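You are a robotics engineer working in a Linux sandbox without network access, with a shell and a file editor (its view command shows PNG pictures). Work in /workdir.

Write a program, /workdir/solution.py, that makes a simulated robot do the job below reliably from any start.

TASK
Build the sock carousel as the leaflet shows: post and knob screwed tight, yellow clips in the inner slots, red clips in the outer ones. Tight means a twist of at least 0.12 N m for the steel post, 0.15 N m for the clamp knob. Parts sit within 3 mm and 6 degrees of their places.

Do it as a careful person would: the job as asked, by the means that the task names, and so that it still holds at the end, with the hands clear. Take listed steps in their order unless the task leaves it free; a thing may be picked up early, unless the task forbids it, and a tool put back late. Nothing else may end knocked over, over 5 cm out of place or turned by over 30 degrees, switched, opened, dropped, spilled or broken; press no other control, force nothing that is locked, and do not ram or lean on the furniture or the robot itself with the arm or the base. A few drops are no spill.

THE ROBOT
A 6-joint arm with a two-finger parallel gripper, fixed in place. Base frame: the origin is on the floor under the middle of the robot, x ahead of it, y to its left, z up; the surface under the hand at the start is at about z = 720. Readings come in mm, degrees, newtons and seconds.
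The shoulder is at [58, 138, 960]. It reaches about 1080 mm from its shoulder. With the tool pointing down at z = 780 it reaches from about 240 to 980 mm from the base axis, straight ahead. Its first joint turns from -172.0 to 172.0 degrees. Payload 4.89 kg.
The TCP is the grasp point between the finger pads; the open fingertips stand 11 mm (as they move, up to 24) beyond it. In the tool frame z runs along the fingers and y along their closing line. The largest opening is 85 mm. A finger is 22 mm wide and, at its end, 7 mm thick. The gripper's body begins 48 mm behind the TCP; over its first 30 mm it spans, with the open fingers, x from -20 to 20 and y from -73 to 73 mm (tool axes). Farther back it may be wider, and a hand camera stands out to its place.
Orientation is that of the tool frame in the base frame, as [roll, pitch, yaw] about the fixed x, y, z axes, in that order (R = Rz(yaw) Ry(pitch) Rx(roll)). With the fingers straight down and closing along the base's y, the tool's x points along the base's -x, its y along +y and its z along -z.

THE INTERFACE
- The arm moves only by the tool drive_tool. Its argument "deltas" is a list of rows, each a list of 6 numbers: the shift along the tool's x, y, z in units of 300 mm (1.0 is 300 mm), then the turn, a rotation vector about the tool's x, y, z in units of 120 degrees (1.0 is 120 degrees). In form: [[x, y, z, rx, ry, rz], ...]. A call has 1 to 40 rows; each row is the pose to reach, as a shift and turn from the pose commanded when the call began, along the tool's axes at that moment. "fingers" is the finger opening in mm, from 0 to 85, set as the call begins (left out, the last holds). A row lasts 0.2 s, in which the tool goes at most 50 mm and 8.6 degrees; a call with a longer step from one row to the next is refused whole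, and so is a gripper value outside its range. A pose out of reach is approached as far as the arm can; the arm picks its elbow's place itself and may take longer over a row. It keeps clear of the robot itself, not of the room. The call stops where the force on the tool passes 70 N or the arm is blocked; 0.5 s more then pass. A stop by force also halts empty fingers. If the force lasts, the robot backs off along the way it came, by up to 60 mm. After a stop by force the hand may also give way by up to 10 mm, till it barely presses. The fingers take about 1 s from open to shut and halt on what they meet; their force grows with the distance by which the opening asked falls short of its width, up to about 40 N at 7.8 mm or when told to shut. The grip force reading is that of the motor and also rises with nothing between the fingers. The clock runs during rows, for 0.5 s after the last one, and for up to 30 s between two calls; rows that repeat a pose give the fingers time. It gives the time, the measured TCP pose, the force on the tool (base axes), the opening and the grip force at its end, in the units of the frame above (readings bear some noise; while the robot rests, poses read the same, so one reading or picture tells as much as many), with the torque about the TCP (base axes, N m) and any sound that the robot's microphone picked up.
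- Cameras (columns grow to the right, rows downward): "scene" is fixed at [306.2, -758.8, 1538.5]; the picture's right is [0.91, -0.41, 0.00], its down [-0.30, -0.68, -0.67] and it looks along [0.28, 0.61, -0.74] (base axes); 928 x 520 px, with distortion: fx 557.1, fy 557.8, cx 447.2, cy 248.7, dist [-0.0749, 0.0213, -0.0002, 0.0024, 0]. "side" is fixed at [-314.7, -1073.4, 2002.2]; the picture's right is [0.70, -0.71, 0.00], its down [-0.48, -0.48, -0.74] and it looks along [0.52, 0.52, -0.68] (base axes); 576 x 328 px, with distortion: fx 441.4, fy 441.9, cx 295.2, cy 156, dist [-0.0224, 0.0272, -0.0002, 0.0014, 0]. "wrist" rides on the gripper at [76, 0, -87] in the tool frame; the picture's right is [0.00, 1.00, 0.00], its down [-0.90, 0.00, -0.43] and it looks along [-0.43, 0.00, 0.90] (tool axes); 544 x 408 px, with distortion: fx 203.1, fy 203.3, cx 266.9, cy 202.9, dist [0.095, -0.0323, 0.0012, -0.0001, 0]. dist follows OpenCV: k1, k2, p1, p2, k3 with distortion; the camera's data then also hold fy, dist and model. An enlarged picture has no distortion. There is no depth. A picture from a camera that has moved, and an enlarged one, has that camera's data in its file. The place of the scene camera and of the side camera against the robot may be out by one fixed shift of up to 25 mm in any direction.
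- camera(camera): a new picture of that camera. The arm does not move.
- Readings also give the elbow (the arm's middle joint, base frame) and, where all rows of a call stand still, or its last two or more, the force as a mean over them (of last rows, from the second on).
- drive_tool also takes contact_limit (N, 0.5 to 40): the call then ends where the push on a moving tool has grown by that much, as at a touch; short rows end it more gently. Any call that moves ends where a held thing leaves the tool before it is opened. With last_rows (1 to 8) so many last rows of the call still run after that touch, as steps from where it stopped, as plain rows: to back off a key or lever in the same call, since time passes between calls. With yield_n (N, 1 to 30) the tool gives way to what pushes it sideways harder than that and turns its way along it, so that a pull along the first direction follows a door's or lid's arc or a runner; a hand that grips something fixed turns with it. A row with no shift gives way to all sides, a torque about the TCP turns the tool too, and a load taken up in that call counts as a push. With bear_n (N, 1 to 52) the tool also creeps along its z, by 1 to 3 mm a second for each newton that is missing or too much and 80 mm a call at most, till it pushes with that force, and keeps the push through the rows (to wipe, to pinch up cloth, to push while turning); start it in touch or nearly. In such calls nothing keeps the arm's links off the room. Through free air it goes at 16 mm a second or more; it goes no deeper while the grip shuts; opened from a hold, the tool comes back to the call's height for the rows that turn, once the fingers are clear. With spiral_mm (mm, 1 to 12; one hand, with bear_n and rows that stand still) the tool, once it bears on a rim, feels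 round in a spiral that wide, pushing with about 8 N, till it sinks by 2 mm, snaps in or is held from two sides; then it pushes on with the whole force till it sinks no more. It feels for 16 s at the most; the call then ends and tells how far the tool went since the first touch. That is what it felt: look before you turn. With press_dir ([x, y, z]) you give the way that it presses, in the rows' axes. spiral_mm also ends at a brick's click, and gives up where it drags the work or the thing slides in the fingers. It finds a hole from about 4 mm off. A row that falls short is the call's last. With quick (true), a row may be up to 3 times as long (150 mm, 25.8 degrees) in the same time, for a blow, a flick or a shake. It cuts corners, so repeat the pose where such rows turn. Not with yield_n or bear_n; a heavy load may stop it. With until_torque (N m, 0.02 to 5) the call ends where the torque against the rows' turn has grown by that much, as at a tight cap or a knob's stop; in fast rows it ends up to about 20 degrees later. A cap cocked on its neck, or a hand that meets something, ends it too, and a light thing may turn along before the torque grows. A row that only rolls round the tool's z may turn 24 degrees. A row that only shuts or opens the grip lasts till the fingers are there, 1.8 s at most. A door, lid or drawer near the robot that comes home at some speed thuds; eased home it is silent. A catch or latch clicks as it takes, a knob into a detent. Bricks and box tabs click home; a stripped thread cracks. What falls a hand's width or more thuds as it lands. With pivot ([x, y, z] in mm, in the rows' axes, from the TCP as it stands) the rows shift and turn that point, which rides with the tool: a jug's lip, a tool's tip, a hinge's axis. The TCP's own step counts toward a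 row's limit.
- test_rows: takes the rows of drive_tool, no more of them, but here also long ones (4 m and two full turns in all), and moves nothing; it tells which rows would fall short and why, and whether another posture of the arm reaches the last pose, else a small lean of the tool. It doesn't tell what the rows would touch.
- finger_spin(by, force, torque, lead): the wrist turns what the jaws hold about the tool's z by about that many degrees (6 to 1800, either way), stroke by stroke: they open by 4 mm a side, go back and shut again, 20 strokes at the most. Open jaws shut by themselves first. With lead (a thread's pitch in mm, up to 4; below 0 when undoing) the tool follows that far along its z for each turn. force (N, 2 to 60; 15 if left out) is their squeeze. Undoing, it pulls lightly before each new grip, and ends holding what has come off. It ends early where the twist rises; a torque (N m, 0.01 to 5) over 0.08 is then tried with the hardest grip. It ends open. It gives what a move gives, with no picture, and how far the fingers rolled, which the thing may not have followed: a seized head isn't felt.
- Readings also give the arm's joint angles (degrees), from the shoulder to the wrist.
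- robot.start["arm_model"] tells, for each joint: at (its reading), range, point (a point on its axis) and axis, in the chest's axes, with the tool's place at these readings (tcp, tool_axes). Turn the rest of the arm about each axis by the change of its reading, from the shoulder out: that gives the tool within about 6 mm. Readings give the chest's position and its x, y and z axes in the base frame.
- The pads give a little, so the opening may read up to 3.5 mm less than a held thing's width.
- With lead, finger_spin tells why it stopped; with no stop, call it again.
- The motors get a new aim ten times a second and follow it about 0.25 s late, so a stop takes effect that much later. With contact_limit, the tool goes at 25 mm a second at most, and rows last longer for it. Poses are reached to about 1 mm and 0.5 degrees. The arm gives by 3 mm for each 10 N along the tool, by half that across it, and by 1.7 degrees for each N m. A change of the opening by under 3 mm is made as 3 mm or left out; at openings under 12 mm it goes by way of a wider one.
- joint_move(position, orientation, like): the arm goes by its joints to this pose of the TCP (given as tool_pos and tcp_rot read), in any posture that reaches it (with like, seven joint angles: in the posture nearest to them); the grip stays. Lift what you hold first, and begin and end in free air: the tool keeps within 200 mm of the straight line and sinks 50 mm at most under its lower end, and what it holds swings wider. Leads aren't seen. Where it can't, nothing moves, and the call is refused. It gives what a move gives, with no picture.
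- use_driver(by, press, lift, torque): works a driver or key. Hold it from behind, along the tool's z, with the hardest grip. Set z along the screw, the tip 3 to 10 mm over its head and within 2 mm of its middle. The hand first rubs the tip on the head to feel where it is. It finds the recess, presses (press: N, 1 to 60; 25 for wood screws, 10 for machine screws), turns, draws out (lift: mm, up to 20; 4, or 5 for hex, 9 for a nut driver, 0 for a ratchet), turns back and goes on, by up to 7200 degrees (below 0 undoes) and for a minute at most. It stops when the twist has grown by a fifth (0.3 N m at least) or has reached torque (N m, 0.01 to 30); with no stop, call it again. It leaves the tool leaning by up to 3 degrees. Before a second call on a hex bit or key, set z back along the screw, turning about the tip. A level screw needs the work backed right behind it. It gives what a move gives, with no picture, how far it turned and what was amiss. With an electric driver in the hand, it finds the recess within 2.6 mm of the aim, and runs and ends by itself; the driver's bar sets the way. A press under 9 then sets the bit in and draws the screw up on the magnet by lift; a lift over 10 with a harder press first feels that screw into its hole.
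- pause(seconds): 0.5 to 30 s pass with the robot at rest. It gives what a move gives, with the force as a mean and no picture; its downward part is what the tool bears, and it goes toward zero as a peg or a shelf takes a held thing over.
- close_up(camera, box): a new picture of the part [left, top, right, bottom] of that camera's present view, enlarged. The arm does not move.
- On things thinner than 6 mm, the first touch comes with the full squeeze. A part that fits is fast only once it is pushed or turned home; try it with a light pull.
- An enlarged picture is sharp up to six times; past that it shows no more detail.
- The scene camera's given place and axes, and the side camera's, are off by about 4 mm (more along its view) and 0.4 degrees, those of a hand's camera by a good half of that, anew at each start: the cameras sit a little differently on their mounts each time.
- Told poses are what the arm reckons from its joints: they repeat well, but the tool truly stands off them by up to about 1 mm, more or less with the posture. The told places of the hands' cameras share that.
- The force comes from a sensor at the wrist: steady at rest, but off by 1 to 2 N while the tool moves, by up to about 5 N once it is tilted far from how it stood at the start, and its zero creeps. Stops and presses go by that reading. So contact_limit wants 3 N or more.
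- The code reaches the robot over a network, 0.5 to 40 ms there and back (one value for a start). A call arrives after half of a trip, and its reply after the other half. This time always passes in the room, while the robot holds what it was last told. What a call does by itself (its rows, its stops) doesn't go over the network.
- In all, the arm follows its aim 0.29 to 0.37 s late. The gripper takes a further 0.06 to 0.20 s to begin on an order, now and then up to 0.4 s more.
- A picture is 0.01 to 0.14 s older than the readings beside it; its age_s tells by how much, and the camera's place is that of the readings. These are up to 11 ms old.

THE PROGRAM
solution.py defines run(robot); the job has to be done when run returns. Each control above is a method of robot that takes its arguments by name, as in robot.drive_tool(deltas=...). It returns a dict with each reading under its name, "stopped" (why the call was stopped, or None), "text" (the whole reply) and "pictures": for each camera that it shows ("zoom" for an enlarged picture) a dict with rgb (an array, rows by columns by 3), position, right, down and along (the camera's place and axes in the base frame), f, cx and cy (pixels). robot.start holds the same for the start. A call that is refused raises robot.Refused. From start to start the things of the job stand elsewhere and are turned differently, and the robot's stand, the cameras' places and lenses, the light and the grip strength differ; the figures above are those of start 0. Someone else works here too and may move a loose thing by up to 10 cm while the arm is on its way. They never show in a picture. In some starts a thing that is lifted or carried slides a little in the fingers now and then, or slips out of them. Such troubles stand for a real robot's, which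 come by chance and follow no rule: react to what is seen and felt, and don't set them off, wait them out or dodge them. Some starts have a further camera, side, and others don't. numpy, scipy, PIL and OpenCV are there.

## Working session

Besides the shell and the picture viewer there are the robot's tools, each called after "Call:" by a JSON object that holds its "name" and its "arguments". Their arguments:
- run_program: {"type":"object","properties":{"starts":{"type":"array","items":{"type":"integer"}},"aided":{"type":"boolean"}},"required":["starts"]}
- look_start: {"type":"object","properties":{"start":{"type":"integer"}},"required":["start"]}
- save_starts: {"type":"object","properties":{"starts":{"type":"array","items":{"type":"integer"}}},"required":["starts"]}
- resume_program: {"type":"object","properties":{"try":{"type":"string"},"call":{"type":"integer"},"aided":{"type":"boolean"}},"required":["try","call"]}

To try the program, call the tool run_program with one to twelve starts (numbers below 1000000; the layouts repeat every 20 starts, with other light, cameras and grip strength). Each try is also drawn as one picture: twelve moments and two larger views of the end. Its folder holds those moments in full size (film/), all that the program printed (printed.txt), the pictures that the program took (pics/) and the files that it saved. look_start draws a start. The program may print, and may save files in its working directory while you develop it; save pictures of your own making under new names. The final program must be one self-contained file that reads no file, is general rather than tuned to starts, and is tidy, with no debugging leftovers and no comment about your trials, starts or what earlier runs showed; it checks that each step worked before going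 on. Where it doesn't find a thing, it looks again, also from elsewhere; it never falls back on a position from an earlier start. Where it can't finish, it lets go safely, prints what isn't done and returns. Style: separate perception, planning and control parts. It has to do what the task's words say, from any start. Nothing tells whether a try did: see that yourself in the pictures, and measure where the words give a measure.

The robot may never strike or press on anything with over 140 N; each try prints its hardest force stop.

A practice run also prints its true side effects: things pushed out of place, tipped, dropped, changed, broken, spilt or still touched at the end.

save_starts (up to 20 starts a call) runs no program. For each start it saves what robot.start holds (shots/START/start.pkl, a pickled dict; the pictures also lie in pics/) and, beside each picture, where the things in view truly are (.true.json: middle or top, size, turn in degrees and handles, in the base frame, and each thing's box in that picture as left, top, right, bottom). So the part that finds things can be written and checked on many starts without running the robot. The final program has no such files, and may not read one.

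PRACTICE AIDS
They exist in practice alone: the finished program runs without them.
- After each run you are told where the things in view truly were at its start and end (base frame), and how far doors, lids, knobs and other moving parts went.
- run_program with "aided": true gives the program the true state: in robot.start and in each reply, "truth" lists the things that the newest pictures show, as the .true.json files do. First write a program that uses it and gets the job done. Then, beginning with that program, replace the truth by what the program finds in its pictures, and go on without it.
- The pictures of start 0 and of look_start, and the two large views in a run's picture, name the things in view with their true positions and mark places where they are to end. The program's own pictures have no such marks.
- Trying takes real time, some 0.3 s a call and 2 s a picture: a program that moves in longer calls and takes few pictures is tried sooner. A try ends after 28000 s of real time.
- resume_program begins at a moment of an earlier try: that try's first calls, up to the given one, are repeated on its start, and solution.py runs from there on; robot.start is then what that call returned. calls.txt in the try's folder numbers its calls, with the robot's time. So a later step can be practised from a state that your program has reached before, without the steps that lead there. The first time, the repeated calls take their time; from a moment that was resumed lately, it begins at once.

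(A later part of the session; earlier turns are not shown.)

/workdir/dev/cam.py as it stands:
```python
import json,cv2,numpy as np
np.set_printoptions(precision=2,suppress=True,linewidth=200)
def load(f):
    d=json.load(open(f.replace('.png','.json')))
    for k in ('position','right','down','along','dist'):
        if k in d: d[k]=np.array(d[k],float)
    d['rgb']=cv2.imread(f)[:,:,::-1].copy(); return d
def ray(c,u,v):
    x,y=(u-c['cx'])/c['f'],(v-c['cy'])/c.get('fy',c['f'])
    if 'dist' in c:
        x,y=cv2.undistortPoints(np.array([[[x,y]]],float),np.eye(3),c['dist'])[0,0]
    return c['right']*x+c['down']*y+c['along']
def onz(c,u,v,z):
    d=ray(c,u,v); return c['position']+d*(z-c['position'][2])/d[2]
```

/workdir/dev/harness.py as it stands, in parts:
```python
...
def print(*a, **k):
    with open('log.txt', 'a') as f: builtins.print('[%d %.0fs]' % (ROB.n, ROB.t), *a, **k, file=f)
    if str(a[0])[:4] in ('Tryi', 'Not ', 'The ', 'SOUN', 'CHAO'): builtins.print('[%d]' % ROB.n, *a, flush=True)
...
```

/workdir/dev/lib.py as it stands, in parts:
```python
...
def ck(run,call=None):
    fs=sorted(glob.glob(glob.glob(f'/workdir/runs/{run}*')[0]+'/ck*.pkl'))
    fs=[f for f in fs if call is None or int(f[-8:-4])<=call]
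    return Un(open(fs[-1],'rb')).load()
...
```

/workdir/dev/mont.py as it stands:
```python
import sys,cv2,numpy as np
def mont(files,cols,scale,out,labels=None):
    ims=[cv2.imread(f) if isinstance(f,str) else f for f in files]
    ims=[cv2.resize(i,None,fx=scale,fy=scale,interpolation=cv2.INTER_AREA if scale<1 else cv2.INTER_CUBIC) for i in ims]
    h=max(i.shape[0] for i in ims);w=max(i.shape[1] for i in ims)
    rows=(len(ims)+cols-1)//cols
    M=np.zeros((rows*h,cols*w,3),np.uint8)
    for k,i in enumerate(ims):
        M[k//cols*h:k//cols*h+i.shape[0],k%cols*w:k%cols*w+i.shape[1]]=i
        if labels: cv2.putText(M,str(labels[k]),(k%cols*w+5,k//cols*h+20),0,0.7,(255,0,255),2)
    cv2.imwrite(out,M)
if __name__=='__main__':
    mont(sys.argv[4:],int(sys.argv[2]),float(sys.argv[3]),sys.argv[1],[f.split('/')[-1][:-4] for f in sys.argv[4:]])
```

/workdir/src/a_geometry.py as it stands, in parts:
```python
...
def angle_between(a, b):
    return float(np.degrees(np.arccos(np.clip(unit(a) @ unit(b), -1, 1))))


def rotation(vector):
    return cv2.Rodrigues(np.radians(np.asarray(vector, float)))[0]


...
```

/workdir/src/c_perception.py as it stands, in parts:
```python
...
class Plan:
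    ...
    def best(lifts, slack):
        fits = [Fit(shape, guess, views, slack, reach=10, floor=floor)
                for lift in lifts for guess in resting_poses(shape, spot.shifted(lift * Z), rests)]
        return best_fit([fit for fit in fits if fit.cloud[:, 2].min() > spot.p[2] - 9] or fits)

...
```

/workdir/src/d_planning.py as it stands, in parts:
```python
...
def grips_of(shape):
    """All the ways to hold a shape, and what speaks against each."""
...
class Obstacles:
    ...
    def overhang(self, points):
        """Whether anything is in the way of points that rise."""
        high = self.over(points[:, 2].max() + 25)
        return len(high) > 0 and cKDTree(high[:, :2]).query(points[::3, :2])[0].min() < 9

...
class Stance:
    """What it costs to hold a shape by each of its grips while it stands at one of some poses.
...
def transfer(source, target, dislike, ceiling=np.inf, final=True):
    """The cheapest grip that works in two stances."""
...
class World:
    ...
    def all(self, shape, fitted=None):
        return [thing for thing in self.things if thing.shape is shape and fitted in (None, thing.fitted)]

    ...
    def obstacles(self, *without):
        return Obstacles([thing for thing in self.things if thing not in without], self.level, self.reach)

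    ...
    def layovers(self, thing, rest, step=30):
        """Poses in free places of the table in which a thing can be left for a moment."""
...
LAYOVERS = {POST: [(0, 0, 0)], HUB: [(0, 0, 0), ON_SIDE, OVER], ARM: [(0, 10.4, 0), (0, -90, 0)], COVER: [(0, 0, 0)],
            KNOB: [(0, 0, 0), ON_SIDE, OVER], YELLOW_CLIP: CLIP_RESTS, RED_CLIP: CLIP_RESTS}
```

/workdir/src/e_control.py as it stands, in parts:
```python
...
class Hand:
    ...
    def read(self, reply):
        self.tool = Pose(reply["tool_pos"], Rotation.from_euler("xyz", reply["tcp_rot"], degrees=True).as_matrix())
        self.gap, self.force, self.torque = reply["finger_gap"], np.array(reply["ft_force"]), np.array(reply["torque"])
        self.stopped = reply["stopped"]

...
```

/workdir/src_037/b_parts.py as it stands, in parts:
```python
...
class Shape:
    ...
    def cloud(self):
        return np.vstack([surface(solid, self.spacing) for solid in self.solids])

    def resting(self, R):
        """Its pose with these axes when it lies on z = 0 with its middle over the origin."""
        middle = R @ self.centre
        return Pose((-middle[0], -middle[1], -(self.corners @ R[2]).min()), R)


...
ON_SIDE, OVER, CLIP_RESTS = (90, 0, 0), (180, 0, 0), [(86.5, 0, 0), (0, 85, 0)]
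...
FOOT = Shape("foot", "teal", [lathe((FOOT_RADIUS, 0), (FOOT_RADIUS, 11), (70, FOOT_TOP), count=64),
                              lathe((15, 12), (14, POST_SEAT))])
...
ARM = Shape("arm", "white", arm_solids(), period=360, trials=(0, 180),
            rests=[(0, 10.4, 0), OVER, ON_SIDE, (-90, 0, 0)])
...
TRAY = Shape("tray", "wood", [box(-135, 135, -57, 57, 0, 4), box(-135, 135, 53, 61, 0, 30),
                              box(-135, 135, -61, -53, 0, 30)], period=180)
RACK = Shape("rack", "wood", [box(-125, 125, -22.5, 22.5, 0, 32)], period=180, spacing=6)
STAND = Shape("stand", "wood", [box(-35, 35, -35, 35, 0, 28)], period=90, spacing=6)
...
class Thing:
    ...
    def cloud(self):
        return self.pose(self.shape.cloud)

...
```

```bash
cd /workdir && sed -n 268,296p src/d_planning.py; cat src/b_parts.py
```

```text
    """The cost of many tool poses, from which the tool must also rise and draw back."""
    lean = np.degrees(np.arccos(np.clip(-R[:, 2, 2], -1, 1)))
    glance = np.degrees(np.arccos(np.clip(-R[:, 2] @ HAND_CAMERA.R[:, 2], -1, 1)))
    cost = (lean / 22) ** 2 + (R[:, 2, 1] / 0.25) ** 2 + (np.maximum(glance - 50, 0) / 15) ** 2
    strain = np.max([reach.strain(p + shift, R) for shift in (0, max(rise + 40, LIFT) * Z, -HOVER * R[..., 2])], axis=0)
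    return np.where(lean < 95, cost + strain, np.inf)


class Stance:
    """What it costs to hold a shape by each of its grips while it stands at one of some poses.

    rise is how far it must be lifted to come free.
    """

    def __init__(self, shape, poses, obstacles, rise=0):
        self.shape, self.grips, self.poses, self.obstacles = shape, grips_of(shape)[0], poses, obstacles
        own_p, own_R = np.array([grip.tool.p for grip in self.grips]), np.array([grip.tool.R for grip in self.grips])
        self.bound = np.column_stack([awkwardness(obstacles.reach, pose(own_p), pose.R @ own_R, rise)
                                      for pose in poses])
        self.known = {}

    def check(self, number, pose):
        """The cost of the tightness round one grip, and the opening that suits it."""
        tool, width, room = pose @ self.grips[number].tool, self.grips[number].width, self.obstacles.clearance
        hover = tool @ Pose(-HOVER * Z)
        if self.obstacles.crowd(tool) or self.obstacles.crowd(hover) or (shut := room(tool, width)) < 1:
            return np.inf, None
        overhead = min(room(end.shifted(rise * Z), width + 8) for end in (tool, hover) for rise in (45, 90, 135))
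        for opening, cost in ((width + 14, 0), (width + 8, 1)) if overhead > 6 else ():


# ======================================================================================
# Models of the parts, the things around them, and the hand
# ======================================================================================
TABLE_HEIGHT = 720.0
THREAD_LEAD = 1.25
POST_SEAT, HUB_SEAT, COVER_SEAT, KNOB_SEAT = 24.0, 144.0, 186.0, 196.0     # above the foot's underside
SHAFT_LENGTH, POST_LENGTH = 120.0, 184.0
IN_STAND, IN_RACK = Pose(5 * Z), Pose(70 * Z)                               # how the post and the clips are laid out
RACK_TOP = 34.0                                                             # what is lower is hidden in the rack
INNER_SLOT, OUTER_SLOT = 67.0, 122.0                                        # along an arm, from its peg
POCKETS = [upright(18 * heading(72 * k) + 42 * Z, 72 * k) for k in range(5)]   # the arms' poses on the hub
FOOT_RADIUS, FOOT_TOP, CAROUSEL_RADIUS = 72.0, 13.0, 165.0
PALM = -47.0
HAND_CAMERA = Pose((76, 0, -87), axes_from((-0.4315, 0, 0.9021), (-0.9021, 0, -0.4315)))


def finger_tip(gap):
    """How far the fingertips stand beyond the TCP at this opening."""
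    return np.sqrt(57.5 ** 2 - (gap / 2 - 5.7) ** 2) - 33


def finger_boxes(gap):
    half, tip = gap / 2, finger_tip(gap)
    right = np.array([[(-11, half, tip - 8), (11, half + 7.5, tip)],
                      [(-11, half, tip - 40), (11, half + 13.5, tip - 7)],
                      [(-14, half + 2, tip - 58), (14, half + 24, tip - 38)],
                      [(-19, half + 12, tip - 70), (19, half + 33, tip - 44)]])
    left = right.copy()
    left[:, :, 1] = -right[:, ::-1, 1]
    return np.vstack([right, left])


BODY_BOXES = np.array([[(-20, -66, -95), (20, 66, PALM - 1)],
                       [(-40, -40, -150), (40, 40, -72)],
                       [(-57, -20, -128), (-38, 20, -84)],
                       [(30, -20, -128), (104, 20, -76)]], float)


def behind_hand(points, gap):
    """Which points (in the tool's frame) the hand hides from its own camera."""
    return behind(HAND_CAMERA.p, points, np.vstack([finger_boxes(gap), BODY_BOXES[:1]]) + [[-1.0], [1.0]])


class Shape:
    """A kind of thing: its colour, convex solids, the rims of its blind holes, and how it can rest.

    period is the turn about its own z that leaves it the same (0 for a round thing), trials the turns that
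    look alike from afar; rests are rotation vectors from upright, the usual one first.
    """

    def __init__(self, name, colour, solids, rims=(), period=0, trials=(0,), rests=((0, 0, 0),), spacing=4.0):
        self.name, self.colour, self.solids, self.rims = name, colour, solids, rims
        self.period, self.trials, self.spacing, self.is_round = period, trials, spacing, period < 90
        self.corners = np.vstack(solids)
        self.centre = (self.corners.min(0) + self.corners.max(0)) / 2
        self.radius = np.linalg.norm(self.corners - self.centre, axis=1).max()
        self.boxes = np.array([(solid.min(0), solid.max(0)) for solid in solids])
        self.rests = [self.resting(rotation(vector)) for vector in rests]

    def cloud(self):
        return np.vstack([surface(solid, self.spacing) for solid in self.solids])

    def resting(self, R):
        """Its pose with these axes when it lies on z = 0 with its middle over the origin."""
        middle = R @ self.centre
        return Pose((-middle[0], -middle[1], -(self.corners @ R[2]).min()), R)


def slab(outline, z0, z1, edge):
    """A convex outline drawn out from z0 to z1, with chamfers of the given size."""
    low, high = outline.min(0), outline.max(0)
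    inner = (low + high) / 2 + (outline - (low + high) / 2) * (1 - 2 * edge / (high - low))
    return layers((inner, z0), (outline, z0 + edge), (outline, z1 - edge), (inner, z1))


def arm_solids():
    def piece(*outline):
        return slab(np.array(outline, float), -10, 0, 0.4)

    end = rounded(130.65, 146, -12, 12, 5)[4:12]
    bar = np.array([(22, 5.65), (141, 5.65), (141, 12), (22, 12)])
    return [piece((-5, -6), (12, -6), (12, 6), (-5, 6)),
            piece((10, -6), (22, -12), (58.35, -12), (58.35, 12), (22, 12), (10, 6)),
            piece(*rectangle(75.65, 113.35, -12, 12)), piece((130.65, -12), *end, (130.65, 12)),
            piece(*bar), piece(*bar * (1, -1)),
            layers((rectangle(-5, 5, -5, 5), -9), (rectangle(-5, 5, -5, 5), -35), (rectangle(-4, 4, -4, 4), -36))]


def clip_shape(colour):
    head = slab(rounded(-12.9, 12.9, -8.9, 8.9, 2), 0, 12, 1.35)
    body = layers((rectangle(-8, 8, -5, 5), 1), (rectangle(-8, 8, -5, 5), -54), (rectangle(-4, 4, -5, 5), -64))
    shape = Shape(colour + " clip", colour, [head, body], period=180, trials=(0, 45, 90, 135),
                  rests=CLIP_RESTS + [(0, 0, 0), OVER])
    shape.rests.insert(0, IN_RACK)
    return shape


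ON_SIDE, OVER, CLIP_RESTS = (90, 0, 0), (180, 0, 0), [(86.5, 0, 0), (0, 85, 0)]
MIRROR = "mirror"       # no colour of its own
FOOT = Shape("foot", "teal", [lathe((FOOT_RADIUS, 0), (FOOT_RADIUS, 11), (70, FOOT_TOP), count=64),
                              lathe((15, 12), (14, POST_SEAT))])
POST = Shape("post", MIRROR, [lathe((11, 0), (11, SHAFT_LENGTH), count=24),
                              lathe((4, SHAFT_LENGTH), (4, POST_LENGTH - 1), (3, POST_LENGTH), count=16)],
             [layers((circle(11, 24), SHAFT_LENGTH))], rests=[ON_SIDE])
POST_TOP = Shape("post's top", "white", [lathe((11, SHAFT_LENGTH - 0.5), (11, SHAFT_LENGTH), count=24),
                                         POST.solids[1]])
POST_GLEAM = Shape("lying post's bright stripe", "grey", [solid * (0.72, 0.72, 1) for solid in POST.solids])
POST_GLEAM.centre = SHAFT_LENGTH / 2 * Z
POST_TOP.rests, POST_GLEAM.rests = [Pose()], [Pose((0, SHAFT_LENGTH / 2, 11), rotation(ON_SIDE))]
HUB = Shape("hub", "teal", [slab(circle(29, 48), 0, 32, 1)],
            [pocket(layers((rectangle(-5.35, 5.35, -5.35, 5.35), -10))) for pocket in POCKETS]
            + [layers((circle(4.55, 12), z)) for z in (0, 32)],
            period=72, trials=(0, 18, 36, 54), rests=[(0, 0, 0), OVER, ON_SIDE])
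ARM = Shape("arm", "white", arm_solids(), period=360, trials=(0, 180),
            rests=[(0, 10.4, 0), OVER, ON_SIDE, (-90, 0, 0)])
COVER = Shape("cover", "white", [slab(circle(28, 48), 0, 10, 1)], [layers((circle(4.55, 12), 10))])
KNOB = Shape("knob", "teal", [lathe((15.6, 4), (15.6, 17.5), (11, 20.5), (4, 22)), lathe((10, 0), (10, 4))]
             + [lathe((3.7, 3.5), (3.7, 17.2), count=10) + 13.5 * heading(36 * k) for k in range(10)],
             [layers((circle(4.2, 12), 0))], period=36, trials=(0, 18), rests=[(0, 0, 0), OVER, ON_SIDE])
YELLOW_CLIP, RED_CLIP = clip_shape("yellow"), clip_shape("red")
TRAY = Shape("tray", "wood", [box(-135, 135, -57, 57, 0, 4), box(-135, 135, 53, 61, 0, 30),
                              box(-135, 135, -61, -53, 0, 30)], period=180)
RACK = Shape("rack", "wood", [box(-125, 125, -22.5, 22.5, 0, 32)], period=180, spacing=6)
STAND = Shape("stand", "wood", [box(-35, 35, -35, 35, 0, 28)], period=90, spacing=6)
LEAFLET = Shape("leaflet", "white", [layers((rectangle(0, 195, -215, 215), 0), (rectangle(144, 150, -215, 215), 272))],
                spacing=10)
LEAFLET_SHADE = Shape("ground behind the leaflet", "white", [layers((rectangle(0, 1, -215, 215), 0),
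                                                                    (rectangle(700, 701, -480, 480), 1))])
CROWN = Shape("room that the arms will take", "white", [lathe((CAROUSEL_RADIUS, 172), (CAROUSEL_RADIUS, COVER_SEAT))],
              spacing=8)
PARTS = {POST: 1, HUB: 1, ARM: 5, COVER: 1, KNOB: 1, YELLOW_CLIP: 5, RED_CLIP: 5}      # in the leaflet's order
CLIP_SLOTS = {YELLOW_CLIP: INNER_SLOT, RED_CLIP: OUTER_SLOT}
FIXTURES = {TRAY: 1, RACK: 2, STAND: 1}


class Thing:
    """One thing in the room, where it is believed to be."""

    def __init__(self, shape, pose):
        self.shape, self.pose, self.fitted = shape, pose, False

    @property
    def middle(self):
        return self.pose(self.shape.centre)

    @property
    def top(self):
        return self.pose(self.shape.corners)[:, 2].max()

    @property
    def cloud(self):
        return self.pose(self.shape.cloud)

    @property
    def look(self):
        """The shape by which it is recognised from above."""
        return self.shape if self.shape is not POST else POST_TOP if self.pose.tilt < 30 else POST_GLEAM

    @property
    def marks(self):
        return self.pose(self.look.corners)

    def hides(self, eye, points):
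        """Which points lie behind it, seen from an eye."""
        return behind(self.pose.inv()(eye), self.pose.inv()(points), self.shape.boxes)
```

```bash
cd /workdir && cat src/f_scout.py src/e_control.py; cat dev/lib.py; cat dev/lg.sh
```

```text
# ======================================================================================
# Looking: joins perception, planning and control to keep track of the things
# ======================================================================================
class Scout:
    """Keeps the world's picture of the table up to date."""
    ROUND = [(570, 0, (28, -8, -44)), (695, -8, (-58, -34, -10, 14, 38)), (830, -20, (26, 2, -22, -46))]
    OTHER_ROUND = [(790, -20, (-58, -34, -10, 14, 38)), (520, 0, (46, 10, -26, -62))]

    def __init__(self, mover):
        self.mover, self.hand, self.world = mover, mover.hand, mover.world
        self.lens = self.hand.lens

    def tour(self, arcs):
        """Wide pictures from above: each arc is a radius, a lean and the bearings of its stops."""
        views = []
        for radius, lean, turn in ((radius, lean, turn) for radius, lean, turns in arcs for turn in turns):
            tool = Pose(radius * heading(turn) + (self.world.level + 370) * Z, pointing_down(turn) @ rotation(lean * Y))
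            if self.world.obstacles().clearance(tool, 85, self.mover.load) > ROOM:
                self.mover.travel(tool, 85)
                views.append(self.mover.view())
        return views

    def first_survey(self):
        views = self.tour(self.ROUND)
        self.lens.balance(views)
        self.take_stock(views, usual=True)
        self.calibrate()
        self.world.things = [thing for thing in self.world.things if thing.shape not in PARTS]
        if not self.take_stock(views, usual=True):
            self.survey(views)
        if not self.world.all(FOOT):
            raise Trouble("the foot is not in view")

    def survey(self, views=None):
        """Looks the whole table over; if something is missing, the arms too, and the table from elsewhere."""
        views = views or self.tour(self.ROUND)
        if not self.take_stock(views) and not self.search_crown():
            self.take_stock(views + self.tour(self.OTHER_ROUND))

    def missing(self, shape, things):
        """How many of a kind are neither among some things nor in the hand."""
        return PARTS[shape] - sum(thing.shape is shape for thing in things + [self.mover.held] if thing)

    def view_crown(self, turn):
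        """A picture of all the arms from above, with the hand turned by about an angle either way."""
        middle = self.world.all(FOOT)[0].pose(COVER_SEAT * Z)
        self.look_at(middle, 310, bearing(-self.hand.tool.R[:, 0]) + turn * np.array([1, -1, 0.6, -0.6, 0]))
        return self.mover.view(middle + np.insert(circle(CAROUSEL_RADIUS, 8), 2, 0, axis=1), 0)

    def search_crown(self):
        """Looks for small parts that have come to lie on the arms; tells whether nothing is missing now."""
        world = self.world
        lost = [shape for shape in (KNOB, *CLIP_SLOTS) if self.missing(shape, world.things) > 0]
        if lost and world.all(ARM, fitted=True):
            middle = world.all(FOOT)[0].pose(COVER_SEAT * Z)
            plan = Plan([self.view_crown(turn) for turn in (0, 110)], middle[2], middle, CAROUSEL_RADIUS + 40)
            allowed = plan.within(middle[:2] + circle(CAROUSEL_RADIUS + 10), 0)
            for shape in lost:
                rests = [Pose() if rest is IN_RACK else rest for rest in shape.rests]
                known = [thing for thing in world.all(shape) if thing.middle[2] > world.level + HUB_SEAT]
                seen = detect(plan, shape, rests, allowed, self.missing(shape, world.things), known, 0.6, world.doubted)
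                world.things += [Thing(shape, fit.pose) for fit in seen]
        return all(self.missing(shape, world.things) < 1 for shape in PARTS)

    def take_stock(self, views, usual=False):
        """Finds everything anew, in its usual attitude or in any; tells whether nothing is missing."""
        world, plan = self.world, Plan(views, self.world.level, (760, -100), 760)
        world.table = plan.table() if world.table is None else world.table
        if world.table is None:
            raise Trouble("the table is not in view")
        allowed = plan.within(world.table, 3) & (np.linalg.norm(plan.grid - world.reach.base[:2], axis=2) < 1170)
        leaflet = plan.leaflet(world.table)
        leaflets = world.all(LEAFLET) if leaflet is None else [Thing(LEAFLET, leaflet)]
        for thing in leaflets:
            allowed &= ~plan.covered([Thing(LEAFLET_SHADE, thing.pose)])
        complete = self.find_carousel(plan, allowed)
        found = world.carousel() + leaflets
        for shape, count in FIXTURES.items():
            seen = detect(plan, shape, shape.rests, allowed, count, found, 0.15, former=world.all(shape))
            found += [Thing(shape, thing.pose) for thing in (seen if len(seen) == count else world.all(shape) or seen)]
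        found += [thing for thing in world.loose() if self.is_still_there(thing, views)]
        for shape in PARTS:
            count = self.missing(shape, found)
            rests = shape.rests[:1 + (shape is ARM)] if usual else shape.rests
            seen = ([] if count < 1 else detect_post(plan, allowed, found, world.doubted, not usual) if shape is POST
                    else detect(plan, shape, rests, allowed, count, found, 0.55, world.doubted))
            found += [Thing(shape, thing.pose) for thing in seen]
            complete &= len(seen) >= count
        world.things = found
        return complete

    def is_still_there(self, thing, views):
        """Measures a loose thing again; what no view shows is taken to be where it was."""
        fit = fit_loose(thing, views_of(views, thing.look, thing.pose))
        if fit.support > 0.55:
            thing.pose = fit.pose
        return fit.support > 0.55 or fit.seen < 30

    def find_carousel(self, plan, allowed):
        """Finds the foot, moves what is built on it along, and leaves that out of the plan."""
        world = self.world
        seen = detect(plan, FOOT, FOOT.rests, allowed, 1, least=0.3)
        if seen and not world.all(FOOT):
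            world.things.append(Thing(FOOT, upright(seen[0].pose.p)))
            world.things[-1].fitted = True
        elif seen:
            self.follow_foot(seen[0], 3.0)
            self.find_turn(plan.views)
        for view, thing in itertools.product(plan.views, world.carousel()[1:]):
            view.screen_off(thing.shape, thing.pose)
        plan.maps.clear()
        return bool(seen)

    def follow_foot(self, fit, tolerance):
        """Shifts the carousel to where the foot is seen, if that is farther off than the tolerance."""
        shift = (fit.pose.p - self.world.all(FOOT)[0].pose.p) * (1, 1, 0)
        if np.linalg.norm(shift) > tolerance:
            self.world.move_carousel(Pose(shift))

    def find_turn(self, views):
        """Finds how the hub and what it carries are turned on the post; tells whether that went well."""
        hubs, arms = self.world.all(HUB, fitted=True), self.world.all(ARM, fitted=True)
        if not hubs:
            return True
        hub = hubs[0].pose
        shape = Shape("arms", "white", [(hub.inv() @ arm.pose)(solid) for arm in arms for solid in ARM.solids[:6]]
                      ) if arms else HUB
        best = None
        for turn in sorted(np.arange(-180, 180, 9) if 0 < len(arms) < 5 else np.arange(-36, 36, 9), key=abs):
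            guess = hub.turned(turn * Z)
            fit = Fit(shape, guess, views_of(views, shape, guess), (2, 2, 1, 0.5, 0.5, 8), upright(hub.p), reach=12)
            best = fit if best is None or fit.support > best.support else best
            if best.support > 0.75:
                break
        if best.support > 0.4:
            turn = Pose().turned(wrap(best.pose.yaw - hub.yaw) * Z, about=hub.p)
            self.world.move_carousel(turn)
        return best.support > 0.4

    def find_carousel_again(self):
        """Measures the carousel from above, after it has been moved or turned."""
        foot = self.world.all(FOOT)[0]
        self.look_at(foot.pose(100 * Z), 330)
        self.sight_foot(self.mover.view(foot.pose(FOOT.corners), 20), 0.0)
        if self.world.all(HUB, fitted=True) and not self.find_turn([self.mover.view()]):
            raise Trouble("the arms are not seen")

    def look_at(self, point, distance, yaws=None):
        tool = self.world.viewpoint(point, distance, self.hand.tool, self.hand.gap, yaws, load=self.mover.load)
        if tool is None:
            raise Trouble("there is no place to look from")
        self.mover.travel(tool)

    def calibrate(self):
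        """Learns how the camera sits on the hand, from views of the hub from several sides."""
        for hub in self.world.all(HUB):
            outward, views = bearing(hub.middle), []
            for yaw, lean in ((0, -22), (0, 20), (85, 0), (-95, 0)):
                tool = self.world.viewpoint(hub.middle, 175, self.hand.tool, 85, [outward + yaw], (lean, lean - 15))
                if tool is not None:
                    self.mover.travel(tool)
                    views.append(self.hand.view(hub.pose(HUB.corners), 20))
            if len(views) > 2:
                guess = hub.pose.shifted((self.world.level - hub.cloud[:, 2].min()) * Z)
                fit = Fit(HUB, guess, views, (8, 8, 2.5, 0.2, 0.2, 8), reach=6, calibrate=True)
                if min(edges.matched.mean() if len(edges.offset) else 0 for edges in fit.found) > 0.6:
                    self.lens.correction = self.lens.correction @ fit.mount
                    self.world.level += (fit.middle - guess(HUB.centre))[2]
                    return

    def view_loose(self, thing):
        view = self.mover.view(thing.marks, 10 + 0.2 * thing.look.radius)
        view.blockers = self.world.blockers(thing, view.told.p)
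        return view

    def sight(self, thing, earlier=(), must_see=True):
        """Measures a loose thing from where the hand is; if its attitude is in doubt, also from the side and by
        earlier views. Gives the new views."""
        views = [self.view_loose(thing)]
        fit = fit_loose(thing, views)
        in_doubt = fit.support < 0.8 or thing.shape in (ARM, KNOB)
        if in_doubt and (aside := self.world.side_step(self.hand.tool, self.hand.gap)):
            self.hand.move(aside)
            views.insert(0, self.view_loose(thing))
            fit = fit_anyhow(fit, [*earlier, *views], self.world.ground_under(thing))
        if fit.support > 0.55 and fit.seen > 40:
            thing.pose = fit.pose
        elif must_see or fit.seen > 100:
            self.world.things.remove(thing)
            self.world.doubted.append(thing)
            raise Trouble(f"the {thing.shape.name} is not where it was")
        return views

    def sight_all(self, things):
        """Takes a close look at those of some loose things that are not under the carousel."""
        for thing in things:
            if not self.world.obstacles(thing).overhang(thing.cloud):
                self.look_at(thing.marks.mean(0), 220)
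                self.sight(thing, must_see=False)

    def sight_in_hand(self, view=None, floor=-np.inf):
        """Measures how the thing in hand lies between the fingers, but for what is below the floor."""
        mover, view = self.mover, view or self.mover.view_held()
        fit = fit_held(mover.held.shape, mover.held_pose, view, floor)
        is_seen = fit.support > 0.5 and fit.seen > 20
        if is_seen:
            mover.in_hand = view.tool.inv() @ fit.pose
        view.screen_off(mover.held.shape, mover.held_pose)
        return is_seen

    def sight_joint(self, bearer, marks):
        """Measures the part in hand and the one it goes onto in one picture."""
        held = self.mover.held.shape
        view = self.hand.view(np.vstack([self.mover.held_pose(held.corners), marks]), 8)
        if not self.sight_in_hand(view):
            raise Trouble(f"the {held.name} is not seen in the fingers")
        slacks = {HUB: (1, 1, 0.5, 1, 1, 5), ARM: (1.5, 1.5, 0.7, 0.5, 0.5, 2)}
        slack = slacks.get(bearer.shape, (3, 3, 0.5, 0.2, 0.2, 0))
        fit = self.sight_fitted(view, bearer, slack, 0.65 if bearer.shape is HUB else 0.35)
        if fit is None or bearer.shape is HUB and abs(wrap(fit.pose.yaw - bearer.pose.yaw)) > 20:
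            raise Trouble(f"the {bearer.shape.name} is not where it was")
        self.world.settle(bearer, fit.pose)

    def screen_carousel(self, view, thing):
        """Leaves out of a view whatever of the carousel stands higher than a thing."""
        for other in self.world.carousel():
            if other.top > thing.top + 5:
                view.screen_off(other.shape, other.pose, thing.top)

    def sight_foot(self, view, tolerance=1.5):
        foot = self.world.all(FOOT)[0]
        self.screen_carousel(view, foot)
        fit = Fit(FOOT, foot.pose, [view], (6, 6, 0.7, 0.2, 0.2, 0), reach=8)
        if fit.support < 0.35 or fit.seen < 40:
            raise Trouble("the foot is not where it was")
        self.follow_foot(fit, tolerance)

    def sight_crest(self):
        """Measures the carousel by its uppermost screwed part."""
        crest = self.world.crest()
        slack = 4, 4, 0.7, 0.2, 0.2, 5 * bool(crest.shape.period)
        fit = self.sight_fitted(self.mover.view(crest.marks, 16), crest, slack)
        if fit is None:
            raise Trouble(f"the {crest.shape.name} is not where it was")
        self.world.move_carousel(Pose((fit.middle - crest.pose(fit.shape.centre)) * (1, 1, 0)))

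    def sight_fitted(self, view, thing, slack, least=0.35):
        """Measures a part of the carousel."""
        shape, floor = thing.shape, -np.inf
        if shape is POST:
            covered = self.world.all(HUB, fitted=True)
            shape, floor = POST_TOP, covered[0].pose.p[2] + 34 if covered else floor
        elif shape is ARM or shape in CLIP_SLOTS:
            floor = thing.pose.p[2] - (11 if shape is ARM else 0.5)
        self.screen_carousel(view, thing)
        measure = functools.partial(Fit, shape, views=[view], anchor=upright(thing.pose.p, thing.pose.yaw), floor=floor,
                                    rim_trust=5 if shape is HUB else 1)
        fit = measure(thing.pose, slack=slack, reach=4)
        if fit.support < least + 0.2:
            turns = np.arange(-2, 3) * shape.period / 5 if shape in (HUB, KNOB) else [0]
            fit = best_fit([fit] + [measure(thing.pose.turned(turn * Z), slack=np.multiply(slack, 2), reach=10)
                                    for turn in turns])
        return fit if fit.support > least and fit.seen > 12 else None

    def sits(self, thing, view):
        """The fit of a part that is seen in its place on the carousel, or None; an arm may droop from its peg."""
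        view.screen, is_arm = None, thing.shape is ARM
        fit = self.sight_fitted(view, thing, (2, 2, 2, 2, 2 + 2 * is_arm, 3 * bool(thing.shape.period)))
        point = thing.look.centre * (not is_arm)
        return fit if fit is not None and np.linalg.norm(fit.pose(point) - thing.pose(point)) < 5.5 else None

    def confirm(self, thing):
        """Looks at a part on the carousel, from elsewhere too if need be; gives its fit or None."""
        for turn in (None, 70, -140):
            if turn is not None:
                yaws = bearing(-self.hand.tool.R[:, 0]) + turn + np.array([0, 40, -40, 180, 140, -140])
                self.look_at(thing.marks.mean(0), 170, yaws)
            if (fit := self.sits(thing, self.hand.view(thing.marks))) is not None:
                return fit
        return None

    def inspect(self):
        """Looks the finished carousel over from above; gives the clips that are not in their places."""
        doubtful = [thing for thing in self.world.carousel() if thing.shape in CLIP_SLOTS]
        for turn in (0, 110):
            if doubtful:
                view = self.view_crown(turn)
                doubtful = [thing for thing in doubtful if self.sits(thing, view) is None]
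        return [thing for thing in doubtful if self.confirm(thing) is None]


# ======================================================================================
# Control
# ======================================================================================
class Trouble(Exception):
    """Something did not go as planned, and the table has to be looked over again."""


class Hand:
    """Moves the tool, works the fingers and takes pictures."""
    ROW_SHIFT, ROW_TURN, ROW_ROLL, MOST_ROWS = 46.0, 8.2, 23.0, 40

    def __init__(self, robot, lens):
        self.robot, self.lens = robot, lens
        self.read(robot.start)
        self.camera = robot.start["pictures"]["wrist"]

    def read(self, reply):
        self.tool = Pose(reply["tool_pos"], Rotation.from_euler("xyz", reply["tcp_rot"], degrees=True).as_matrix())
        self.gap, self.force, self.torque = reply["finger_gap"], np.array(reply["ft_force"]), np.array(reply["torque"])
        self.stopped = reply["stopped"]

    def send(self, rows, **options):
        """Rows of shifts in mm and turns in degrees; tells whether they all ran."""
        deltas = (np.array(rows, float) / (300, 300, 300, 120, 120, 120)).tolist()
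        try:
            self.read(self.robot.drive_tool(deltas=deltas, **options))
        except self.robot.Refused as refusal:
            raise Trouble(f"a move was refused ({refusal})") from None
        return not self.stopped

    def follow(self, poses, **options):
        """One row for each pose, in as many calls as it takes."""
        while poses:
            steps, poses = [self.tool.inv() @ pose for pose in poses[:self.MOST_ROWS]], poses[self.MOST_ROWS:]
            if not self.send([np.concatenate([step.p, rotation_vector(step.R)]) for step in steps], **options):
                return False
        return True

    def along(self, legs, pace=1.0, **options):
        """Follows closely spaced poses in rows as long as is allowed, and eases into the last."""
        poses, last = [], self.tool
        for leg in legs:
            for pose, following in zip(leg, leg[1:] + [None]):
                if following is None or max(np.divide(last.apart(following), (self.ROW_SHIFT, self.ROW_TURN))) > pace:
                    poses.append(pose)
                    last = pose
        if not poses:
            return True
        return self.follow(poses[:-1] + [([self.tool] + poses)[-2].towards(last, 0.75), last, last], **options)

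    def line(self, goal, step, start=None):
        start = start or self.tool
        count = int(max(np.divide(start.apart(goal), (step, 6.0)))) + 1
        return [start.towards(goal, share) for share in np.linspace(0, 1, count + 1)[1:]]

    def move(self, *goals, step=30.0, **options):
        """Straight to each goal in turn; tells whether nothing stopped it."""
        poses = []
        for goal in goals:
            poses += self.line(goal, step, poses[-1] if poses else None)
        return self.follow(poses + poses[-1:], **options)

    def set_fingers(self, opening):
        self.send([np.zeros(6)], fingers=float(np.clip(opening, 0, 85)))
        return self.gap

    def roll(self, angle, advance=0.0, step=ROW_ROLL, **options):
        """Turns about the tool's z while going along it; tells whether nothing stopped it."""
        count = int(np.ceil(abs(angle) / step))
        return self.send(np.outer(np.arange(1, count + 1) / count, (0, 0, advance, 0, 0, angle)), **options)

    def feel_in(self, direction, width, force):
        """Presses along a direction and feels round for a hole."""
        self.send(np.zeros((2, 6)), bear_n=force, spiral_mm=width, press_dir=(self.tool.R.T @ direction).tolist())

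    def wide_view(self):
        height, width = self.camera["rgb"].shape[:2]
        return self.view_box(self.camera["cx"], 0.285 * height, 0.285 * width)

    def view(self, points, margin=12.0):
        """An enlarged picture that takes in the points and a margin round them."""
        height, width = self.camera["rgb"].shape[:2]
        seen = (self.tool @ HAND_CAMERA).inv()(points)
        depth = np.maximum(seen[:, 2:], 30)
        rays = np.clip(seen[:, :2] / depth, -1.5, 1.5)
        square = np.minimum((rays ** 2).sum(1, keepdims=True), 2)
        bulge = 1 + self.camera["dist"][0] * square + self.camera["dist"][1] * square ** 2
        pixels = rays * bulge * self.camera["f"] + (self.camera["cx"], self.camera["cy"])
        spare = margin * self.camera["f"] / depth
        low = np.clip((pixels - spare).min(0), 0, (width, height))
        high = np.clip((pixels + spare).max(0), 0, (width, height))
        return self.view_box(*(low + high) / 2, max((high - low) * (1, width / height)) / 2)

    def view_box(self, column, row, half_width):
        size = np.array(self.camera["rgb"].shape[1::-1])
        half = np.clip(half_width / size[0], 1 / 10, 1 / 2.2) * size
        middle = np.clip((column, row), half, size - half)
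        corners = np.concatenate([middle - half, middle + half]).astype(int).tolist()
        picture = self.robot.close_up(camera="wrist", box=corners)["pictures"]["zoom"]
        return View(picture, self.lens, self.tool, self.gap)


class Mover:
    """Takes the hand, and what it holds, round the things on the table."""

    def __init__(self, hand, world):
        self.hand, self.world = hand, world
        self.held = self.grip = self.in_hand = None

    @property
    def held_pose(self):
        return self.hand.tool @ self.in_hand

    @property
    def load(self):
        return self.in_hand(self.held.shape.cloud[::3]) if self.held else None

    def travel(self, goal, opening=None):
        options = {} if opening is None or self.held else {"fingers": float(opening)}
        legs = self.world.obstacles().way(self.hand.tool, goal, max([self.hand.gap, *options.values()]), self.load)
        if legs is None:
            raise Trouble("there is no clear way")
        self.hand.along(legs, **options)
        self.check_hold()
        if max(self.hand.tool.apart(goal)) > 6:
            raise Trouble(f"the hand did not get there ({self.hand.stopped})")

    def holds(self):
        """Whether something is in the fingers, by their opening."""
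        if self.held and self.hand.stopped:
            self.hand.set_fingers(0)
        if self.held and self.hand.gap < max(self.grip.width - 5, 0.55 * self.grip.width):
            self.held = None
        return self.held is not None

    def check_hold(self):
        thing = self.held
        if thing and not self.holds():
            raise Trouble(f"the {thing.shape.name} has left the fingers")

    def take(self, thing, grip, tool):
        """Goes in by way of the hovering pose and shuts the fingers on a thing."""
        hover = tool @ Pose(-HOVER * Z)
        if self.hand.tool.apart(hover)[0] > 16:
            self.hand.move(hover)
        self.hand.move(tool, step=10, contact_limit=6)
        if self.hand.tool.apart(tool)[0] > 3 or abs(self.hand.set_fingers(0) - grip.width) > 3:
            self.hand.set_fingers(grip.width + 12)
            self.back_off()
            self.world.shunned.append((thing.shape, grip))
            raise Trouble(f"the fingers did not get hold of the {thing.shape.name}")
        self.held, self.grip, self.in_hand = thing, grip, grip.tool.inv()

    def let_go(self):
        self.held = None
        self.hand.set_fingers(self.grip.width + 12)
        self.back_off()

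    def back_off(self, distance=HOVER):
        self.hand.move(self.hand.tool @ Pose(-distance * Z))

    def withdraw(self):
        """Lowers what is still held onto what lies under it, lets go, and raises the hand."""
        if self.held:
            height = self.hand.tool.p[2] - self.world.level
            self.hand.move(self.hand.tool.shifted(-height * Z), step=5, contact_limit=4)
            self.let_go()
        self.rise()

    def rise(self):
        """Feels its way up."""
        self.hand.move(self.world.obstacles().above(self.hand.tool, self.world.level + 340), step=5, contact_limit=8)

    def view_held(self):
        return self.hand.view(self.held_pose(self.held.shape.corners))

    def view(self, points=None, margin=12.0):
        """A picture of the points, or a wide one, with the thing in hand left out."""
        view = self.hand.wide_view() if points is None else self.hand.view(points, margin)
        if self.held:
            view.screen_off(self.held.shape, self.held_pose)
        return view
import glob,sys,json,time,pickle
sys.path.insert(0,'/workdir/dev')
exec(''.join(open(f).read() for f in sorted(glob.glob('/workdir/src/*.py'))))
from cam import load
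from mont import mont
np.set_printoptions(precision=2,suppress=True,linewidth=200)
def viewf(f,lens,gap=85):
    d=load(f); v=View(d,lens,Pose(),gap)
    # tool pose is not in the picture's data: put the hand far away unless known
    v.tool=Pose(v.told.p+[0,0,500],pointing_down(0)); return v
def draw(view,edges_list,scale=2,crop=True):
    im=cv2.resize(np.clip(view.smooth,0,255).astype(np.uint8)[:,:,::-1],None,fx=scale,fy=scale,interpolation=cv2.INTER_CUBIC)
    P=[]
    for e in edges_list:
        for p,m in zip(e.pixels,e.matched):
            cv2.circle(im,tuple(np.round(((p+.5)*scale-.5)*16).astype(int)),int(10*scale),(255,0,0) if m else (255,0,255),-1,shift=4)
        P+=list(e.pixels)
    if crop and len(P):
        P=np.array(P);lo=np.maximum(P.min(0)*scale-25,0).astype(int);hi=(P.max(0)*scale+25).astype(int); im=im[lo[1]:hi[1],lo[0]:hi[0]]
    return im
def picfile(run,call):
    d=glob.glob(f'/workdir/runs/{run}*')[0]
    calls=[int(l.split()[0]) for l in open(d+'/calls.txt') if 'close_up' in l]
    fs=sorted(glob.glob(d+'/pics/*zoom.png'),key=lambda f:int(f.split('/')[-1].split('_')[0]))
    return dict(zip(calls[::-1],fs[::-1]))[call]
def viewc(run,call,lens,gap=85):
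    v=viewf(picfile(run,call),lens,gap); v.tool=v.told@HAND_CAMERA.inv(); return v
SHAPES={k:v for k,v in list(globals().items()) if isinstance(v,Shape)}
class OldGrip:
    def __new__(c,*a): return Grip(*a)
class Un(pickle.Unpickler):
    def persistent_load(s,k): return None if k=='ROB' else OldGrip if k=='cls:Grip' else globals()[k[4:]] if k.startswith('cls:') else SHAPES[k]
def ck(run,call=None):
    fs=sorted(glob.glob(glob.glob(f'/workdir/runs/{run}*')[0]+'/ck*.pkl'))
    fs=[f for f in fs if call is None or int(f[-8:-4])<=call]
    return Un(open(fs[-1],'rb')).load()
def snap(run,call):
    """the job as it stood at a picture, and that picture"""
    d=glob.glob(f'/workdir/runs/{run}*')[0]; job=ck(run,call); f=open(d+'/snap.pkl','rb')
    while True:
        n,p,R,gap,held,things=pickle.load(f)
        if n==call: break
    job.hand.tool,job.hand.gap=Pose(p,R),gap; job.world.things=[]
    for k,a,b,fitted in things: t=Thing(SHAPES[k],Pose(a,b)); t.fitted=fitted; job.world.things.append(t)
    job.mover.held=held and Thing(SHAPES[held[0]],Pose()); job.mover.in_hand=held and Pose(*held[1:])
    v=viewf(picfile(run,call),job.hand.lens,gap); v.tool=job.hand.tool
    return job,v
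def survey_views(run,lo,hi):
    """job at the first picture in lo..hi and all the pictures in that range"""
    d=glob.glob(f'/workdir/runs/{run}*')[0]
    calls=[int(l.split()[0]) for l in open(d+'/calls.txt') if 'close_up' in l]; calls=[c for c in calls if lo<=c<=hi]
    job=snap(run,calls[0])[0]; views=[]
    for c in calls:
        v=snap(run,c)[1]; v.lens=job.hand.lens; views.append(v)
    return job,views
#!/bin/bash
# lg.sh run lo hi
awk -F'[][ ]' -v lo=$2 -v hi=$3 '$2>=lo && $2<=hi' /workdir/runs/$1*/log.txt | grep -v "stop: stopped in row" | sed -E 's/ +/ /g; s/^\[([0-9]+) [0-9]+s\]/\1/; s/\[ /[/g; s/ \]/]/g; s/ tries 1$//' | cut -c1-${4:-140}
```

```bash
cd /workdir && dev/lg.sh 037_start156 125 200 170 | head -70; ls runs/037_start156/*.pkl | xargs -n1 basename | tr '\n' ' '; tail -40 runs/037_start156/printed.txt | cut -c1-200
```

```text
126 fitted hub sup 0.98 n435 shift [0.2 -0.1 0.1] turn [0. 0. 0.1]
127 find_turn True 0.1
127 STEP fit the arm
127 route arm [730.7 75.1 756.5] yaw -178.1 tilt 10.3 cost 4.3 at [32. 0. 11.] lean 5/5 j6 -7/38 open 38 1.5s
129 loose arm sup 0.99 n326 shift [-1.2 -0.7 -0.9] turn [-0.2 -0.1 -0.1]
131 anyhow arm sup 0.99 n643 shift [-0.1 0.3 -0.3] turn [1.2 0.1 0.2] tries 17
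133 move err [0.36 0.19 0.13] F [0. -0.2 0.1] gap 38.0
136 held arm sup 0.98 n341 shift [-0.1 -0.8 -0.2] turn [0.1 -0. -0.2]
136 WAIT shifted [25.3 -37.22 5.] lean 5
138 held arm sup 0.98 n338 shift [0.8 -0.2 0.1] turn [-0.1 -0.1 -0.1]
138 fitted hub sup 0.93 n41 shift [0. -0.2 -0.1] turn [0. 0.1 0.1]
140 move err [0.29 1.27 28.5] F [-0.5 0.3 -0.5] gap 24.0
142 move err [-0.29 -0.15 -0.3] F [0. 0.5 0.4] gap 24.0
143 held arm sup 0.93 n40 shift [6. -9.2 -14.2] turn [-23.4 -16.6 0.1] tries 37
148 move err [0.22 0.01 0.46] F [-0.4 0.6 0.7] gap 0.0
151 UNSEEN arm sup 0.01 n387 shift [-0.1 -0.4 -0.1] turn [-0.1 -0. 0.3] tries 3
153 UNSEEN arm sup 0.03 n357 shift [2.7 1.1 -1.4] turn [-0.8 -0.6 -2.1] tries 3
155 UNSEEN arm sup 0.04 n471 shift [1.1 1.6 2.] turn [1.3 0.8 -0.9] tries 3
155 Trying again, since the arm is not seen in its place.
179 find_turn True 3.7
179 stock True {'arm': 5, 'yellow clip': 5, 'red clip': 5, 'cover': 1, 'knob': 1} 9.2s level 719.8
179 new arm [452.2 36.9 723.] yaw -20.2 tilt 173.3
179 route arm [452.2 36.9 723.] yaw -20.2 tilt 173.3 None 0.5s
179 route arm [576.9 137.2 759.7] yaw 72.8 tilt 1.4 cost 2.1 at [48. 0. 11.] lean 1/0 j6 -68/-4 open 38 0.1s
181 loose arm sup 0.99 n314 shift [0.6 -1.9 0.3] turn [-0.7 -0.6 -0.]
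183 anyhow arm sup 0.98 n579 shift [-0.1 0.1 -0.6] turn [0.5 0.3 -0.] tries 17
185 move err [0.11 -0.15 0.65] F [-0.2 0.4 0.7] gap 38.4
188 held arm sup 0.98 n203 shift [0.4 0. -1.] turn [-0.7 -0.1 -0.1]
190 held arm sup 0.88 n159 shift [0.5 -0.6 0.3] turn [-0.2 -0.4 -0.1]
190 fitted hub sup 0.90 n167 shift [-0.4 0.7 -0.2] turn [-0.3 -0.3 0.]
192 move err [-0.41 -0.22 2.43] F [-0.1 0.1 1.1] gap 24.0
194 held arm sup 0.92 n156 shift [-0.1 -0.2 -0.3] turn [0. 0.4 -0.1]
197 fitted arm sup 0.90 n295 shift [0.4 -1.4 -4.5] turn [1.3 3.9 -0.9]
197 STEP fit the arm
197 route arm [452.2 36.9 723.] yaw -20.2 tilt 173.3 None 0.6s
197 route arm [483.7 257.1 758.] yaw -69.7 tilt 1.0 cost 0.6 at [33. 0. 11.] lean 1/0 j6 81/63 open 38 0.0s
199 loose arm sup 0.95 n313 shift [0.5 -1.2 4.1] turn [0.7 -0.3 0.]
ck0000.pkl ck0030.pkl ck0073.pkl ck0113.pkl ck0127.pkl ck0155.pkl ck0179.pkl ck0197.pkl ck0215.pkl ck0224.pkl ck0248.pkl ck0266.pkl ck0285.pkl ck0289.pkl ck0313.pkl ck0317.pkl ck0341.pkl ck0345.pkl ck0375.pkl ck0379.pkl ck0409.pkl ck0413.pkl ck0443.pkl ck0447.pkl ck0477.pkl ck0481.pkl ck0482.pkl snap.pkl [155] Trying again, since the arm is not seen in its place.
[224] Trying again, since the arm has left the fingers.
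[289] Trying again, since no arm can be picked up.
[317] Trying again, since no arm can be picked up.
[345] Trying again, since no arm can be picked up.
[379] Trying again, since no arm can be picked up.
[413] Trying again, since no arm can be picked up.
[447] Trying again, since no arm can be picked up.
[481] Trying again, since no arm can be picked up.
[482] Not done: fit the arm (1), fit the cover (1), fit the knob (1), screw the knob tight (1), fit the yellow clip (5), fit the red clip (5), check the carousel (1)
```

```bash
cd /workdir && cat > /tmp/t156.py <<'E'
exec(open('/workdir/dev/lib.py').read())
for call in (179,345):
    job=ck('037_start156',call); w=job.world
    print(call,[ (t.shape.name,t.pose.p.round(),round(t.pose.yaw),round(t.pose.tilt),t.fitted) for t in w.things if t.shape in (ARM,FOOT,TRAY,RACK,STAND)])
    th=[t for t in w.all(ARM,fitted=False) if t.pose.tilt>90]
    if not th: continue
    th=th[0]; ob=w.obstacles(th)
    print('overhang',ob.overhang(th.cloud), 'low',th.cloud[:,2].min())
    src=Stance(ARM,[th.pose],ob)
    grips,dis=grips_of(ARM)
    ok=[(src.best(n)[0]+dis[n],n) for n in range(len(grips)) if src.bound[n].min()<np.inf]
    ok=sorted(o for o in ok if o[0]<np.inf)
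    print(len(grips),len(ok))
    for c,n in ok[:12]:
        t=th.pose@grips[n].tool
        print(round(c,1),grips[n].tool.p.round(),grips[n].width,'lean',round(angle_between(t.R[:,2],-Z)),'own z',grips[n].tool.R[:,2].round(2))
    for rest in LAYOVERS[ARM]+[ON_SIDE,(-90,0,0),OVER]:
        poses=w.layovers(th,ARM.resting(rotation(rest)),30)
        res=[]
        for pose in poses:
            lay=Stance(ARM,[pose],ob)
            first=transfer(src,lay,0.4*dis,np.inf,False)
            if first.grip: res.append(round(first.cost,1))
        print(rest,len(poses),res)
E
python /tmp/t156.py
```

```text
179 [('foot', array([609., -51., 721.]), 4, 0, True), ('tray', array([532., 214., 720.]), -1, 0, False), ('rack', array([ 547., -299.,  719.]), 2, 0, False), ('rack', array([ 477., -452.,  721.]), -1, 0, False), ('stand', array([ 669., -443.,  720.]), 145, 0, False), ('arm', array([362., 172., 757.]), 88, 11, False), ('arm', array([577., 137., 760.]), 73, 1, False), ('arm', array([484., 257., 758.]), -70, 1, False), ('arm', array([674., 229., 762.]), 1, 12, False), ('arm', array([452.,  37., 723.]), -20, 173, False)]
overhang False low 722.4043866963489
1174 26
4.5 [ 33.   0. -26.] 24 lean 7 own z [0. 0. 1.]
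4.7 [ 38.   0. -25.] 24 lean 8 own z [-0.26  0.    0.97]
5.6 [ 33.   0. -21.] 24 lean 7 own z [0. 0. 1.]
5.7 [ 37.   0. -21.] 24 lean 8 own z [-0.26  0.    0.97]
5.7 [ 48.   0. -26.] 24 lean 7 own z [0. 0. 1.]
5.7 [ 53.   0. -25.] 24 lean 8 own z [-0.26  0.    0.97]
6.3 [ 40.   0. -30.] 24 lean 8 own z [-0.26  0.    0.97]
6.3 [ 48.   0. -21.] 24 lean 7 own z [0. 0. 1.]
6.4 [ 52.   0. -21.] 24 lean 8 own z [-0.26  0.    0.97]
6.4 [ 33.   0. -31.] 24 lean 7 own z [0. 0. 1.]
6.9 [ 70.   0. -21.] 24 lean 7 own z [0. 0. 1.]
7.0 [ 70.   0. -26.] 24 lean 7 own z [0. 0. 1.]
(0, 10.4, 0) 24 []
(0, -90, 0) 24 []
(90, 0, 0) 24 []
(-90, 0, 0) 24 []
(180, 0, 0) 24 [np.float64(3.0), np.float64(3.3), np.float64(3.6), np.float64(5.6), np.float64(4.4), np.float64(3.4), np.float64(3.1), np.float64(2.9), np.float64(2.8), np.float64(2.8), np.float64(2.9), np.float64(2.8), np.float64(2.8), np.float64(2.9), np.float64(3.0), np.float64(3.3), np.float64(3.7), np.float64(5.7), np.float64(4.3), np.float64(3.4), np.float64(3.1), np.float64(2.9)]
345 [('foot', array([610., -52., 721.]), 4, 0, True), ('arm', array([627., -57., 905.]), -17, 2, True), ('arm', array([611., -70., 905.]), -88, 1, True), ('arm', array([620., -37., 906.]), 56, 0, True), ('arm', array([593., -58., 906.]), -160, 0, True), ('tray', array([532., 214., 720.]), -2, 0, False), ('rack', array([ 554., -298.,  719.]), 2, 1, False), ('rack', array([ 567., -452.,  719.]), 179, 0, False), ('stand', array([ 386., -462.,  720.]), -1, 0, False), ('arm', array([451.,  36., 720.]), -20, 173, False)]
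overhang False low 719.2463911708351
1174 18
5.5 [ 33.   0. -26.] 24 lean 7 own z [0. 0. 1.]
5.5 [ 38.   0. -25.] 24 lean 8 own z [-0.26  0.    0.97]
6.2 [ 48.   0. -26.] 24 lean 7 own z [0. 0. 1.]
6.3 [ 40.   0. -30.] 24 lean 8 own z [-0.26  0.    0.97]
6.4 [ 33.   0. -31.] 24 lean 7 own z [0. 0. 1.]
6.5 [ 53.   0. -25.] 24 lean 8 own z [-0.26  0.    0.97]
7.1 [ 70.   0. -26.] 24 lean 7 own z [0. 0. 1.]
7.2 [ 48.   0. -21.] 24 lean 7 own z [0. 0. 1.]
7.8 [ 70.   0. -21.] 24 lean 7 own z [0. 0. 1.]
8.3 [ 55.   0. -30.] 24 lean 8 own z [-0.26  0.    0.97]
8.3 [ 48.   0. -31.] 24 lean 7 own z [0. 0. 1.]
8.4 [ 65.   0. -25.] 24 lean 22 own z [0.26 0.   0.97]
(0, 10.4, 0) 24 []
(0, -90, 0) 24 []
(90, 0, 0) 24 []
(-90, 0, 0) 24 []
(180, 0, 0) 24 [np.float64(2.9), np.float64(3.6), np.float64(3.0), np.float64(3.2), np.float64(3.5), np.float64(4.8), np.float64(5.3), np.float64(3.6), np.float64(3.3), np.float64(3.0), np.float64(2.9), np.float64(3.1), np.float64(3.3), np.float64(3.6), np.float64(5.4), np.float64(4.8), np.float64(3.5), np.float64(3.2), np.float64(3.0), np.float64(2.9), np.float64(2.9), np.float64(2.9)]
```

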